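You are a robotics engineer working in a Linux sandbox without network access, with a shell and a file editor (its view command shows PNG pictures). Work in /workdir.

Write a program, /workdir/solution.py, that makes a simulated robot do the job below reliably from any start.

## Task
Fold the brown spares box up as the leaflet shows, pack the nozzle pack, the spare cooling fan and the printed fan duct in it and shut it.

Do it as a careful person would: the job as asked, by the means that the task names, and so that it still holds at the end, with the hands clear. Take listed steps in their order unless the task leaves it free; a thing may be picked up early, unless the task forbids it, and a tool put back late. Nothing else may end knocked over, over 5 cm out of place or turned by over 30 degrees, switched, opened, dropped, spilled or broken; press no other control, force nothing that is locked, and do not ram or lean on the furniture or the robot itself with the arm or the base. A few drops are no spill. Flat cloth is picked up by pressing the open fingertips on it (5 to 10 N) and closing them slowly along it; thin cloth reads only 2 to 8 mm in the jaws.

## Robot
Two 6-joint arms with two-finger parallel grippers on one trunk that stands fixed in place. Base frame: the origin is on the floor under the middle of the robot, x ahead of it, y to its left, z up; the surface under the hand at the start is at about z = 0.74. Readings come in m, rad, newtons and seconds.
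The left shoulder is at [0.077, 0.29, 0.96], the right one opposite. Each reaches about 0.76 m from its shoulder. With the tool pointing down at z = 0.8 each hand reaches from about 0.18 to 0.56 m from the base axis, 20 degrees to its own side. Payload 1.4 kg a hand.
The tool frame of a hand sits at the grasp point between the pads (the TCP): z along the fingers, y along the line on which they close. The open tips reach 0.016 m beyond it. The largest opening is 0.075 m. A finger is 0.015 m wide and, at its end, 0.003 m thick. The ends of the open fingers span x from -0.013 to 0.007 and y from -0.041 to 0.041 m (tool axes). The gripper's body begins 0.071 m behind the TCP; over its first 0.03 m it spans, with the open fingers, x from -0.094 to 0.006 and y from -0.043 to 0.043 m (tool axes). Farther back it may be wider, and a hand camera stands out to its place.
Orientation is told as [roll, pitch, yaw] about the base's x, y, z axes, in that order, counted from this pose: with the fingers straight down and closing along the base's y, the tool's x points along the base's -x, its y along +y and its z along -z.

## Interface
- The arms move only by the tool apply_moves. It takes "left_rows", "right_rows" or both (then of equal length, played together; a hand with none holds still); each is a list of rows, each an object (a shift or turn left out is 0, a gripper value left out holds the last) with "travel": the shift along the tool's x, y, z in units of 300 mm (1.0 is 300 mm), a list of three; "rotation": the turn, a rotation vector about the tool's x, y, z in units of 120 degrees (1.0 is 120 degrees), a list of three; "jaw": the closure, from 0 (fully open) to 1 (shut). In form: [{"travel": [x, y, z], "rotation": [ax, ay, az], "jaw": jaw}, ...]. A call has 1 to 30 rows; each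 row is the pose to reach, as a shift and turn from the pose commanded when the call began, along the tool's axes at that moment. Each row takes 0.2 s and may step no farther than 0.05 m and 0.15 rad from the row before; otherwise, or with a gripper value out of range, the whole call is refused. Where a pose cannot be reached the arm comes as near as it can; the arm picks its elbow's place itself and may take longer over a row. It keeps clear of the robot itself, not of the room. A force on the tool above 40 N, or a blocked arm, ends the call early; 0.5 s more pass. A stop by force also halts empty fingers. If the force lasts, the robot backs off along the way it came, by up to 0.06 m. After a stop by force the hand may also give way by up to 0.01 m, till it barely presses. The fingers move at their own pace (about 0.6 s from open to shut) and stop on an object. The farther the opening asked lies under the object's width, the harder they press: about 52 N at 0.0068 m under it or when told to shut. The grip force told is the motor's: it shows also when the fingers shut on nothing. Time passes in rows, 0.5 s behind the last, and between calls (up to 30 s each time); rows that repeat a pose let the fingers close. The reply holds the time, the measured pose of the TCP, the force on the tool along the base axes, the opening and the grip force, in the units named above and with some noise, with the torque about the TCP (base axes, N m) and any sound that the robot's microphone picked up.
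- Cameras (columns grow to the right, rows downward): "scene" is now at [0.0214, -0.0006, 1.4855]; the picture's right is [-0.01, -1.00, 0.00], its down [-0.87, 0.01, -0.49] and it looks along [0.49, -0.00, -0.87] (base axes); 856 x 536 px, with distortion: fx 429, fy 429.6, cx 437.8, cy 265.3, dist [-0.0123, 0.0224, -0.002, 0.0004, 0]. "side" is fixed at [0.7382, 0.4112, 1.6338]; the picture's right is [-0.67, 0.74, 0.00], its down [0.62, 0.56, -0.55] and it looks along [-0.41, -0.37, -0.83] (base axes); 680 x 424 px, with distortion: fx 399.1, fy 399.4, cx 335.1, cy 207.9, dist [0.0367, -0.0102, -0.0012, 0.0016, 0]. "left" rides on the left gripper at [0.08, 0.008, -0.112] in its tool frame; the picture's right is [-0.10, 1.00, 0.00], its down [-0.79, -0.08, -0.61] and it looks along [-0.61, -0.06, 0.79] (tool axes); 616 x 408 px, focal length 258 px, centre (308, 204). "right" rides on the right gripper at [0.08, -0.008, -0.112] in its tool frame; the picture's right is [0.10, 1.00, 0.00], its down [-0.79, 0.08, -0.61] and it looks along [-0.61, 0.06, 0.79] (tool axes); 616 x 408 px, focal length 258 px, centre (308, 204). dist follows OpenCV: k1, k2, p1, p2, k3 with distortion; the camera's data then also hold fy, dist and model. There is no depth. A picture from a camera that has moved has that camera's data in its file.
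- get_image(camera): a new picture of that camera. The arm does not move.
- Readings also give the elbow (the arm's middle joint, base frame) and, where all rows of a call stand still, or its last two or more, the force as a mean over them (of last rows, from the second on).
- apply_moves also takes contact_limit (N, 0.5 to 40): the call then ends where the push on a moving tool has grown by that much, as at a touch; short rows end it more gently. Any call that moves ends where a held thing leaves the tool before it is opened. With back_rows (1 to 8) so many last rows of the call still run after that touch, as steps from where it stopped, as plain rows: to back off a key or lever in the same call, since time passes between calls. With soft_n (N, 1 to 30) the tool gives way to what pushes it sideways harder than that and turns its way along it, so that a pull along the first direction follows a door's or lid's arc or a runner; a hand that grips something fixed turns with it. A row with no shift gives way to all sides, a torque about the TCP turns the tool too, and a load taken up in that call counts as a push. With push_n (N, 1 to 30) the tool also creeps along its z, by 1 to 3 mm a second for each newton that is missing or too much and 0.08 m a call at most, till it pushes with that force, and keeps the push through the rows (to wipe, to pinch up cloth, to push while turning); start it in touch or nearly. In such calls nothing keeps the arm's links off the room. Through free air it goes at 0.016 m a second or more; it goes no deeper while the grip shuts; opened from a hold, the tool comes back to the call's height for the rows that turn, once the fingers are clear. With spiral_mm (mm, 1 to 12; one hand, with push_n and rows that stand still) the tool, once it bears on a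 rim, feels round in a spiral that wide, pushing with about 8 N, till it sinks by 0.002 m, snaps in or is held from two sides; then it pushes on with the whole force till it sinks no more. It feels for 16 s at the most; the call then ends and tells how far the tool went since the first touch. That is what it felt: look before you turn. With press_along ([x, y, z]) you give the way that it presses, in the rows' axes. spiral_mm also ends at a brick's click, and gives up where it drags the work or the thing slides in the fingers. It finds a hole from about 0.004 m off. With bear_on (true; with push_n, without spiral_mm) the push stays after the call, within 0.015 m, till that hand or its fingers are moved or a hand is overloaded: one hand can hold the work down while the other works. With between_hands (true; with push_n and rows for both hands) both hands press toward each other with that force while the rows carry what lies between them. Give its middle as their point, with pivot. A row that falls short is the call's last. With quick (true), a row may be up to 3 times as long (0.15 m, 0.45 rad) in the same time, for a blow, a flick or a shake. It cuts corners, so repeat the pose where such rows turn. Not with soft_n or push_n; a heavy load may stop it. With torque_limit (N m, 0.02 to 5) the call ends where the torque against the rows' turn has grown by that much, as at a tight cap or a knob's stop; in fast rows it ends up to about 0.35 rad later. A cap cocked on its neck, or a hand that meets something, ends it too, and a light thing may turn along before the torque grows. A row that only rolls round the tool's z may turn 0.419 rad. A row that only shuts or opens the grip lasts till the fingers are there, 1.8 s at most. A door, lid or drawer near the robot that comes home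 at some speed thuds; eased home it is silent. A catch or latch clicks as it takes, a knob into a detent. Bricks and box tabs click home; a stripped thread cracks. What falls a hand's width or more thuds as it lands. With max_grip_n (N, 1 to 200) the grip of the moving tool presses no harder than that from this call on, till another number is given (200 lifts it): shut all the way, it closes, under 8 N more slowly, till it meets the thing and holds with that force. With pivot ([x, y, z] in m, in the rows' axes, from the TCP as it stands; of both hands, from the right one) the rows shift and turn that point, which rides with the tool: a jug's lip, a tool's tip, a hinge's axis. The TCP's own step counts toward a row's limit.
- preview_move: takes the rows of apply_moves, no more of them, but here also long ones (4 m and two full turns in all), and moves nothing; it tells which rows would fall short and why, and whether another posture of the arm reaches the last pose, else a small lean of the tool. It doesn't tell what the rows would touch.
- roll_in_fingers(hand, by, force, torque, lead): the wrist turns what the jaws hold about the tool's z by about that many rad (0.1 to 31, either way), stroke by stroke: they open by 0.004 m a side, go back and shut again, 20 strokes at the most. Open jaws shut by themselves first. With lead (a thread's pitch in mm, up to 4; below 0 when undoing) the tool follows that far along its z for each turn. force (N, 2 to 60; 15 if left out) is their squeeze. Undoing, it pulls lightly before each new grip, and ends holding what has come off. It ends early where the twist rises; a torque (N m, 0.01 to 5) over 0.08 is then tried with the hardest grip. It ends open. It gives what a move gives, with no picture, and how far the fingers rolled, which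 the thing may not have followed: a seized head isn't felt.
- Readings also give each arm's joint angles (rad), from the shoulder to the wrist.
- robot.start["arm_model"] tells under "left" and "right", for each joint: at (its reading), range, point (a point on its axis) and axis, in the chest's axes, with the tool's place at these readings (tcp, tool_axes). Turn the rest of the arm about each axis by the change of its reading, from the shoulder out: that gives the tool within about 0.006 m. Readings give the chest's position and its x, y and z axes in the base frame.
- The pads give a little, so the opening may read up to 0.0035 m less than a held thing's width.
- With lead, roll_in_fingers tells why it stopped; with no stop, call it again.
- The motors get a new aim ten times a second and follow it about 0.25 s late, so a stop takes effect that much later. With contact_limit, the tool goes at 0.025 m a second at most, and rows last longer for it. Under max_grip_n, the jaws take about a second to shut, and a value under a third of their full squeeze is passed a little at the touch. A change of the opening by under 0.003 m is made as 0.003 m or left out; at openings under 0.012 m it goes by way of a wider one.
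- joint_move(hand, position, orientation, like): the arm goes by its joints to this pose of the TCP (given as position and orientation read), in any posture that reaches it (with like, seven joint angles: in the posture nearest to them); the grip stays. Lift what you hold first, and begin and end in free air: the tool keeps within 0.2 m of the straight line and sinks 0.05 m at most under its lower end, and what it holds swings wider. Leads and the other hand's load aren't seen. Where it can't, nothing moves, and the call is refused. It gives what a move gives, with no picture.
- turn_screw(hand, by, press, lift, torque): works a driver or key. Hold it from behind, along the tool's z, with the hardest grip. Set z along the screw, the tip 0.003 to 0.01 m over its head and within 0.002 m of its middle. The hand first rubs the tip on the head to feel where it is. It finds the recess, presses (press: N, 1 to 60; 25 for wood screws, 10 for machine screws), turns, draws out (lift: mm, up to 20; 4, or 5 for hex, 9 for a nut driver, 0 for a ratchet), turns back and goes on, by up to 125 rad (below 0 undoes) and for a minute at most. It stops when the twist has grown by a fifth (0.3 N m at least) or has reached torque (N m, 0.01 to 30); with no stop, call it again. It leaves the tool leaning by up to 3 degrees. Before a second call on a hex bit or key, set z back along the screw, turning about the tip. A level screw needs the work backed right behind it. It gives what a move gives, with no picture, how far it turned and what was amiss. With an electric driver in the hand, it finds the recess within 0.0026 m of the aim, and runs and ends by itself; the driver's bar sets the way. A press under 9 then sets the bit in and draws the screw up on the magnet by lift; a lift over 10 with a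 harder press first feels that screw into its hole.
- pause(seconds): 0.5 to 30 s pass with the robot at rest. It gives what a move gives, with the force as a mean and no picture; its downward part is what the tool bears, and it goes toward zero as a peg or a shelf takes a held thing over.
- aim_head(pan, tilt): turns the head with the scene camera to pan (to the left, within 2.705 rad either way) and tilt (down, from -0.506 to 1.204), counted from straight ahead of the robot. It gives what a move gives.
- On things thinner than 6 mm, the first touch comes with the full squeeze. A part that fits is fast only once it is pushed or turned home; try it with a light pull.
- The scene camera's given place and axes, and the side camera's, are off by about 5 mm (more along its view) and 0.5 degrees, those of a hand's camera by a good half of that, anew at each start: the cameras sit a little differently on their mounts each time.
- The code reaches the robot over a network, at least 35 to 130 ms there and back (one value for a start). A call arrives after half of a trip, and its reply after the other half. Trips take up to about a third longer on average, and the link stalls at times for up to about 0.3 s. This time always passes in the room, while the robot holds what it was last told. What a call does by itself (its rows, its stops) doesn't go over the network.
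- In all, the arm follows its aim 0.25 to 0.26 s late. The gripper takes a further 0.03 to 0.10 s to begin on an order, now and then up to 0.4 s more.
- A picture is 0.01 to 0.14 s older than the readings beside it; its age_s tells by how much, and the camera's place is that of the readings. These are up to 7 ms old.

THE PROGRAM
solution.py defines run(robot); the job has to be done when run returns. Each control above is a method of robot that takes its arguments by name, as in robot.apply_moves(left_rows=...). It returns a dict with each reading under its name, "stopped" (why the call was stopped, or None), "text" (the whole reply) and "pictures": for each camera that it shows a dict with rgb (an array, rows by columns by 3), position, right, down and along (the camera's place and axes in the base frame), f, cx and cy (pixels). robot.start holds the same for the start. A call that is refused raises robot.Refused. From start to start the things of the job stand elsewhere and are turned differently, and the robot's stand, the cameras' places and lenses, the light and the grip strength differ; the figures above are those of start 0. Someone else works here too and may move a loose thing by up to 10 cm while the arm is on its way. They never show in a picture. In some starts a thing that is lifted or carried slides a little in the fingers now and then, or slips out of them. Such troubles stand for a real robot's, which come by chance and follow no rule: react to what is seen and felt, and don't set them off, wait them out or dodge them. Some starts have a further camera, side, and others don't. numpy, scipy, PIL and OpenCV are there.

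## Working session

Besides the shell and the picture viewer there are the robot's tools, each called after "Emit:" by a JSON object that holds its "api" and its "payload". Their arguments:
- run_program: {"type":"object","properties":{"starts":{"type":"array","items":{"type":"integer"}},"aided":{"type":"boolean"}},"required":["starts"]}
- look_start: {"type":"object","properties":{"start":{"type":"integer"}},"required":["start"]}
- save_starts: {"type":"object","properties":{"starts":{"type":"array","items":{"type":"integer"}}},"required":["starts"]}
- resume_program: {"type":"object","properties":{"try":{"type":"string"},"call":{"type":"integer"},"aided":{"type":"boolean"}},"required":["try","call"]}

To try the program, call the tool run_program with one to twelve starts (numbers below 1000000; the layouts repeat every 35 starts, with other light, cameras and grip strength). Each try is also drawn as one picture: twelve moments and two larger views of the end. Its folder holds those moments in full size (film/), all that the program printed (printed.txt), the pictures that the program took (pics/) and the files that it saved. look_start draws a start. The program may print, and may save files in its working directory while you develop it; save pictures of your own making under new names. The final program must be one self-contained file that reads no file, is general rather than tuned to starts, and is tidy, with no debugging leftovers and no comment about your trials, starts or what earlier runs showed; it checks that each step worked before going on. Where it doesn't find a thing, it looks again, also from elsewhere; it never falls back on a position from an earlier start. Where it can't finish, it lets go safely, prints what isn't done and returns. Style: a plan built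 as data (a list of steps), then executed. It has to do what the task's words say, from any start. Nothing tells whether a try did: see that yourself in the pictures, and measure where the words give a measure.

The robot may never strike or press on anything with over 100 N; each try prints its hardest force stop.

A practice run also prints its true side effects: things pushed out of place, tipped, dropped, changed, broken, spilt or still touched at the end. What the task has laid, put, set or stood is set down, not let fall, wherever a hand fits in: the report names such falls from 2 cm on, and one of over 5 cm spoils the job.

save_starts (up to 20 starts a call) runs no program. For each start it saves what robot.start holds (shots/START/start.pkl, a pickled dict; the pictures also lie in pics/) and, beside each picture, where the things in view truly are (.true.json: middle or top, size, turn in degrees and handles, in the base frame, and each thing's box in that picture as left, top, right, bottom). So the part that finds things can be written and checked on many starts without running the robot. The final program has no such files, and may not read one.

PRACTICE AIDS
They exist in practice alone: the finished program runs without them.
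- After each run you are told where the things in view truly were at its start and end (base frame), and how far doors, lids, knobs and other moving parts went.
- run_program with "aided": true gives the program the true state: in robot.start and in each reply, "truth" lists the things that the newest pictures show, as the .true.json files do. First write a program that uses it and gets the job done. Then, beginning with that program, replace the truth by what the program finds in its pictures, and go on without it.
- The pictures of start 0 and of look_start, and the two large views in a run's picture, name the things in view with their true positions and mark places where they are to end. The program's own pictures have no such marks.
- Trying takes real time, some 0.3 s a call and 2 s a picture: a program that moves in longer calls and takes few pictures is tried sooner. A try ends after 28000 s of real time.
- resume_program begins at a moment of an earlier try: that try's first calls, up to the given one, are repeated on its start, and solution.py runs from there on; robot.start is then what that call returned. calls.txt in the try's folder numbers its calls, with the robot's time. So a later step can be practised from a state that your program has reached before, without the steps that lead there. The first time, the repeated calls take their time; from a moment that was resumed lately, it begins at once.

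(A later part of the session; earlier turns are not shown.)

View /workdir/tmp/packed121.png

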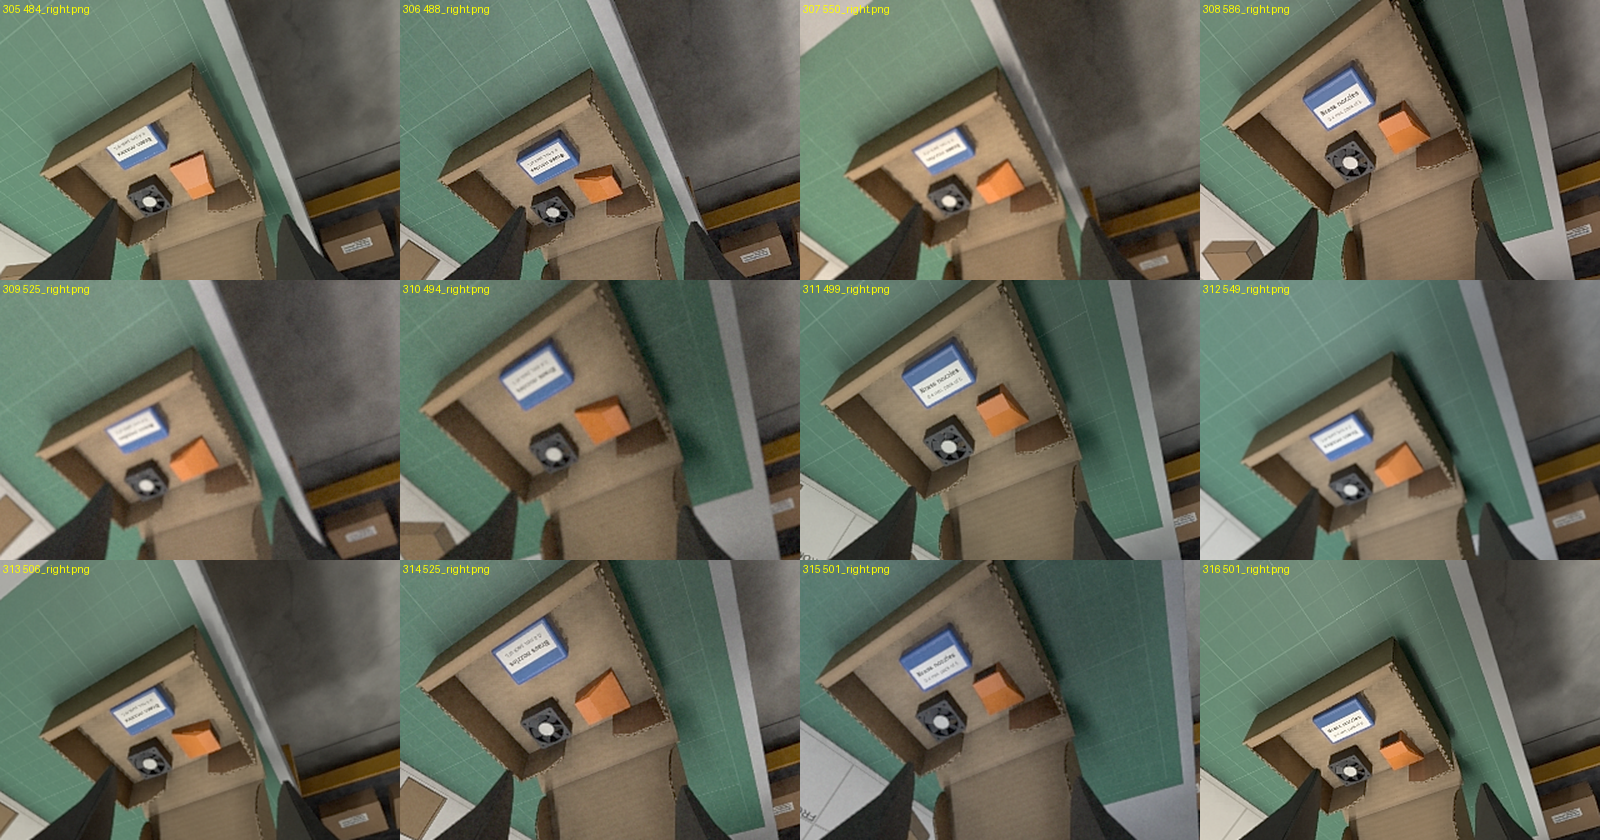

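View /workdir/tmp/ends.png

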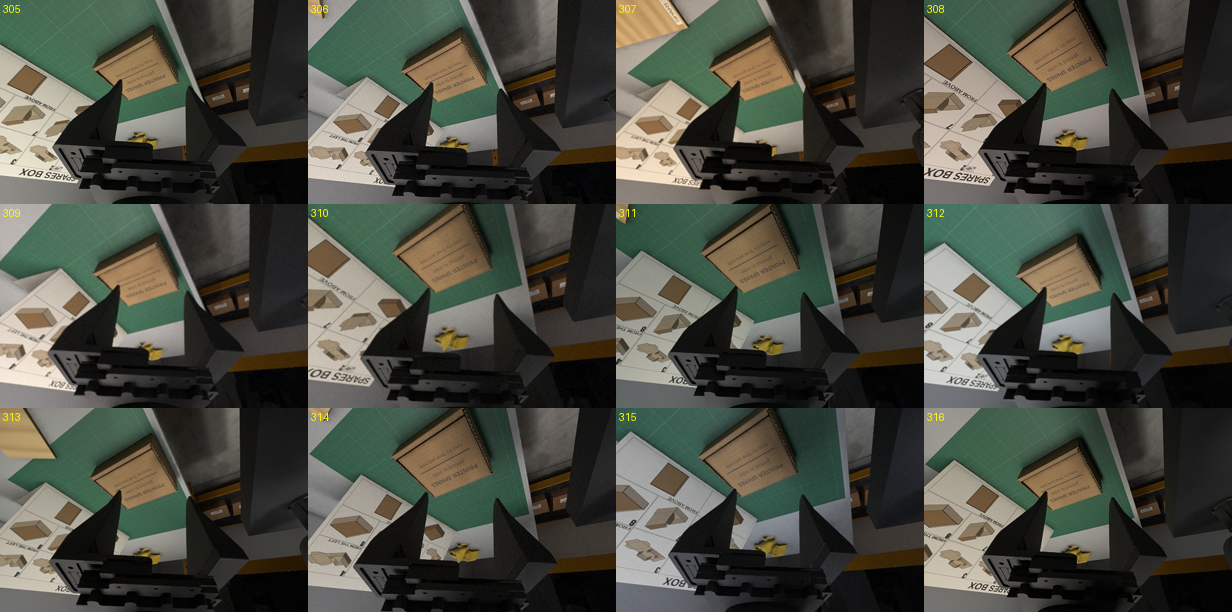

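View /workdir/runs/121_start308/film.png

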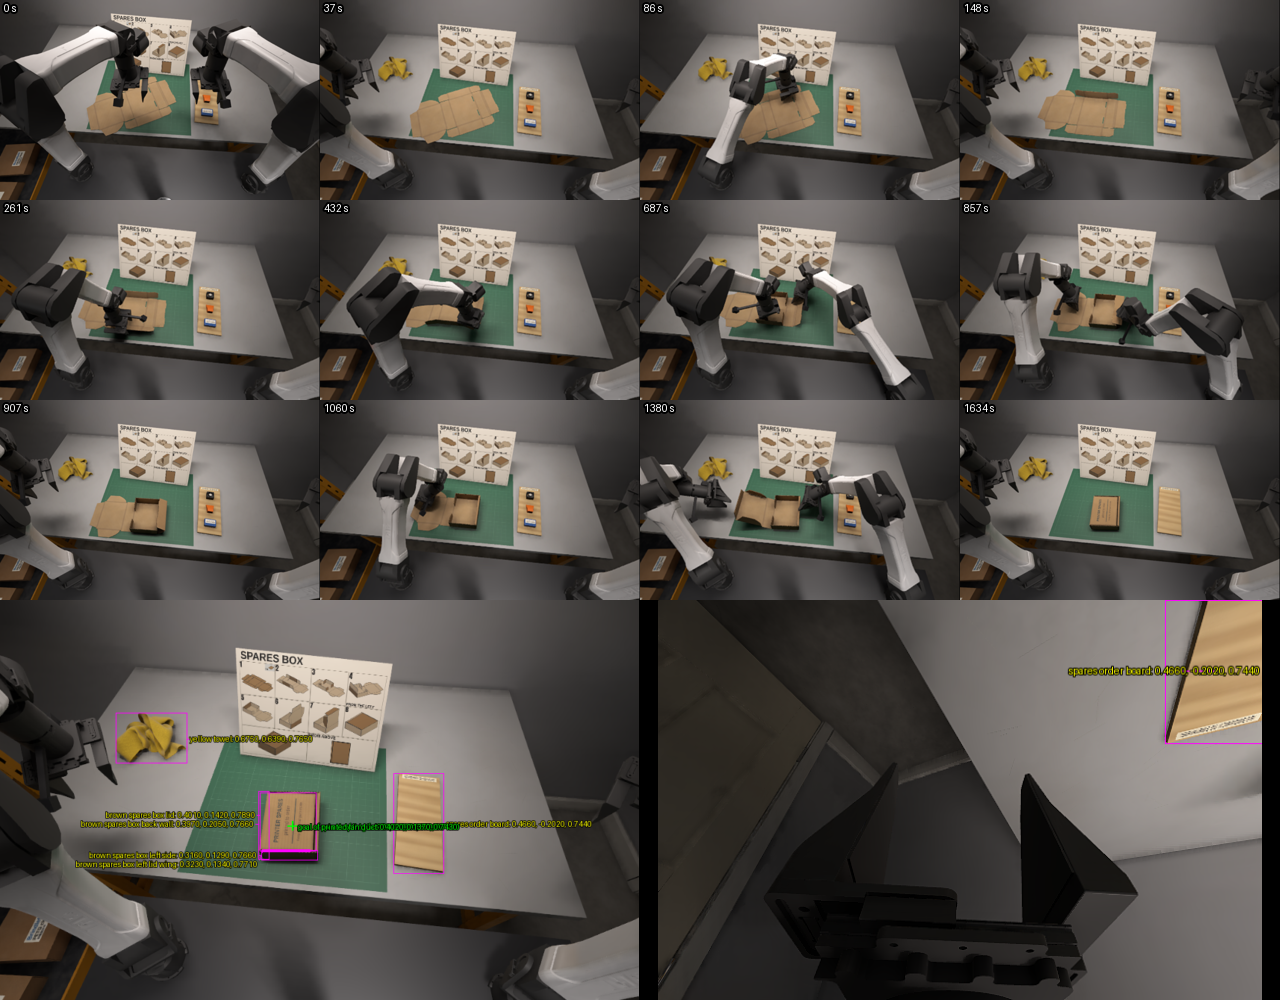

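```bash
cd /workdir && cmp solution.py runs/121_start308/solution.py && echo "solution.py is the file that was run"; for d in runs/120_start* runs/121_start*; do grep -v "^The box is folded" $d/printed.txt | sed "s|^|$(basename $d): |"; done
```

```text
solution.py is the file that was run
120_start295: raise the far side: the box is not as it was thought to be
120_start297: pack the cooling fan: the fingers have missed the cooling fan
121_start308: roll the front wall over till its tabs click: stopped in row 4 (right hand): the held thing left the tool; the commanded pose is now the measured one
121_start312: raise one side: a move fell short
```

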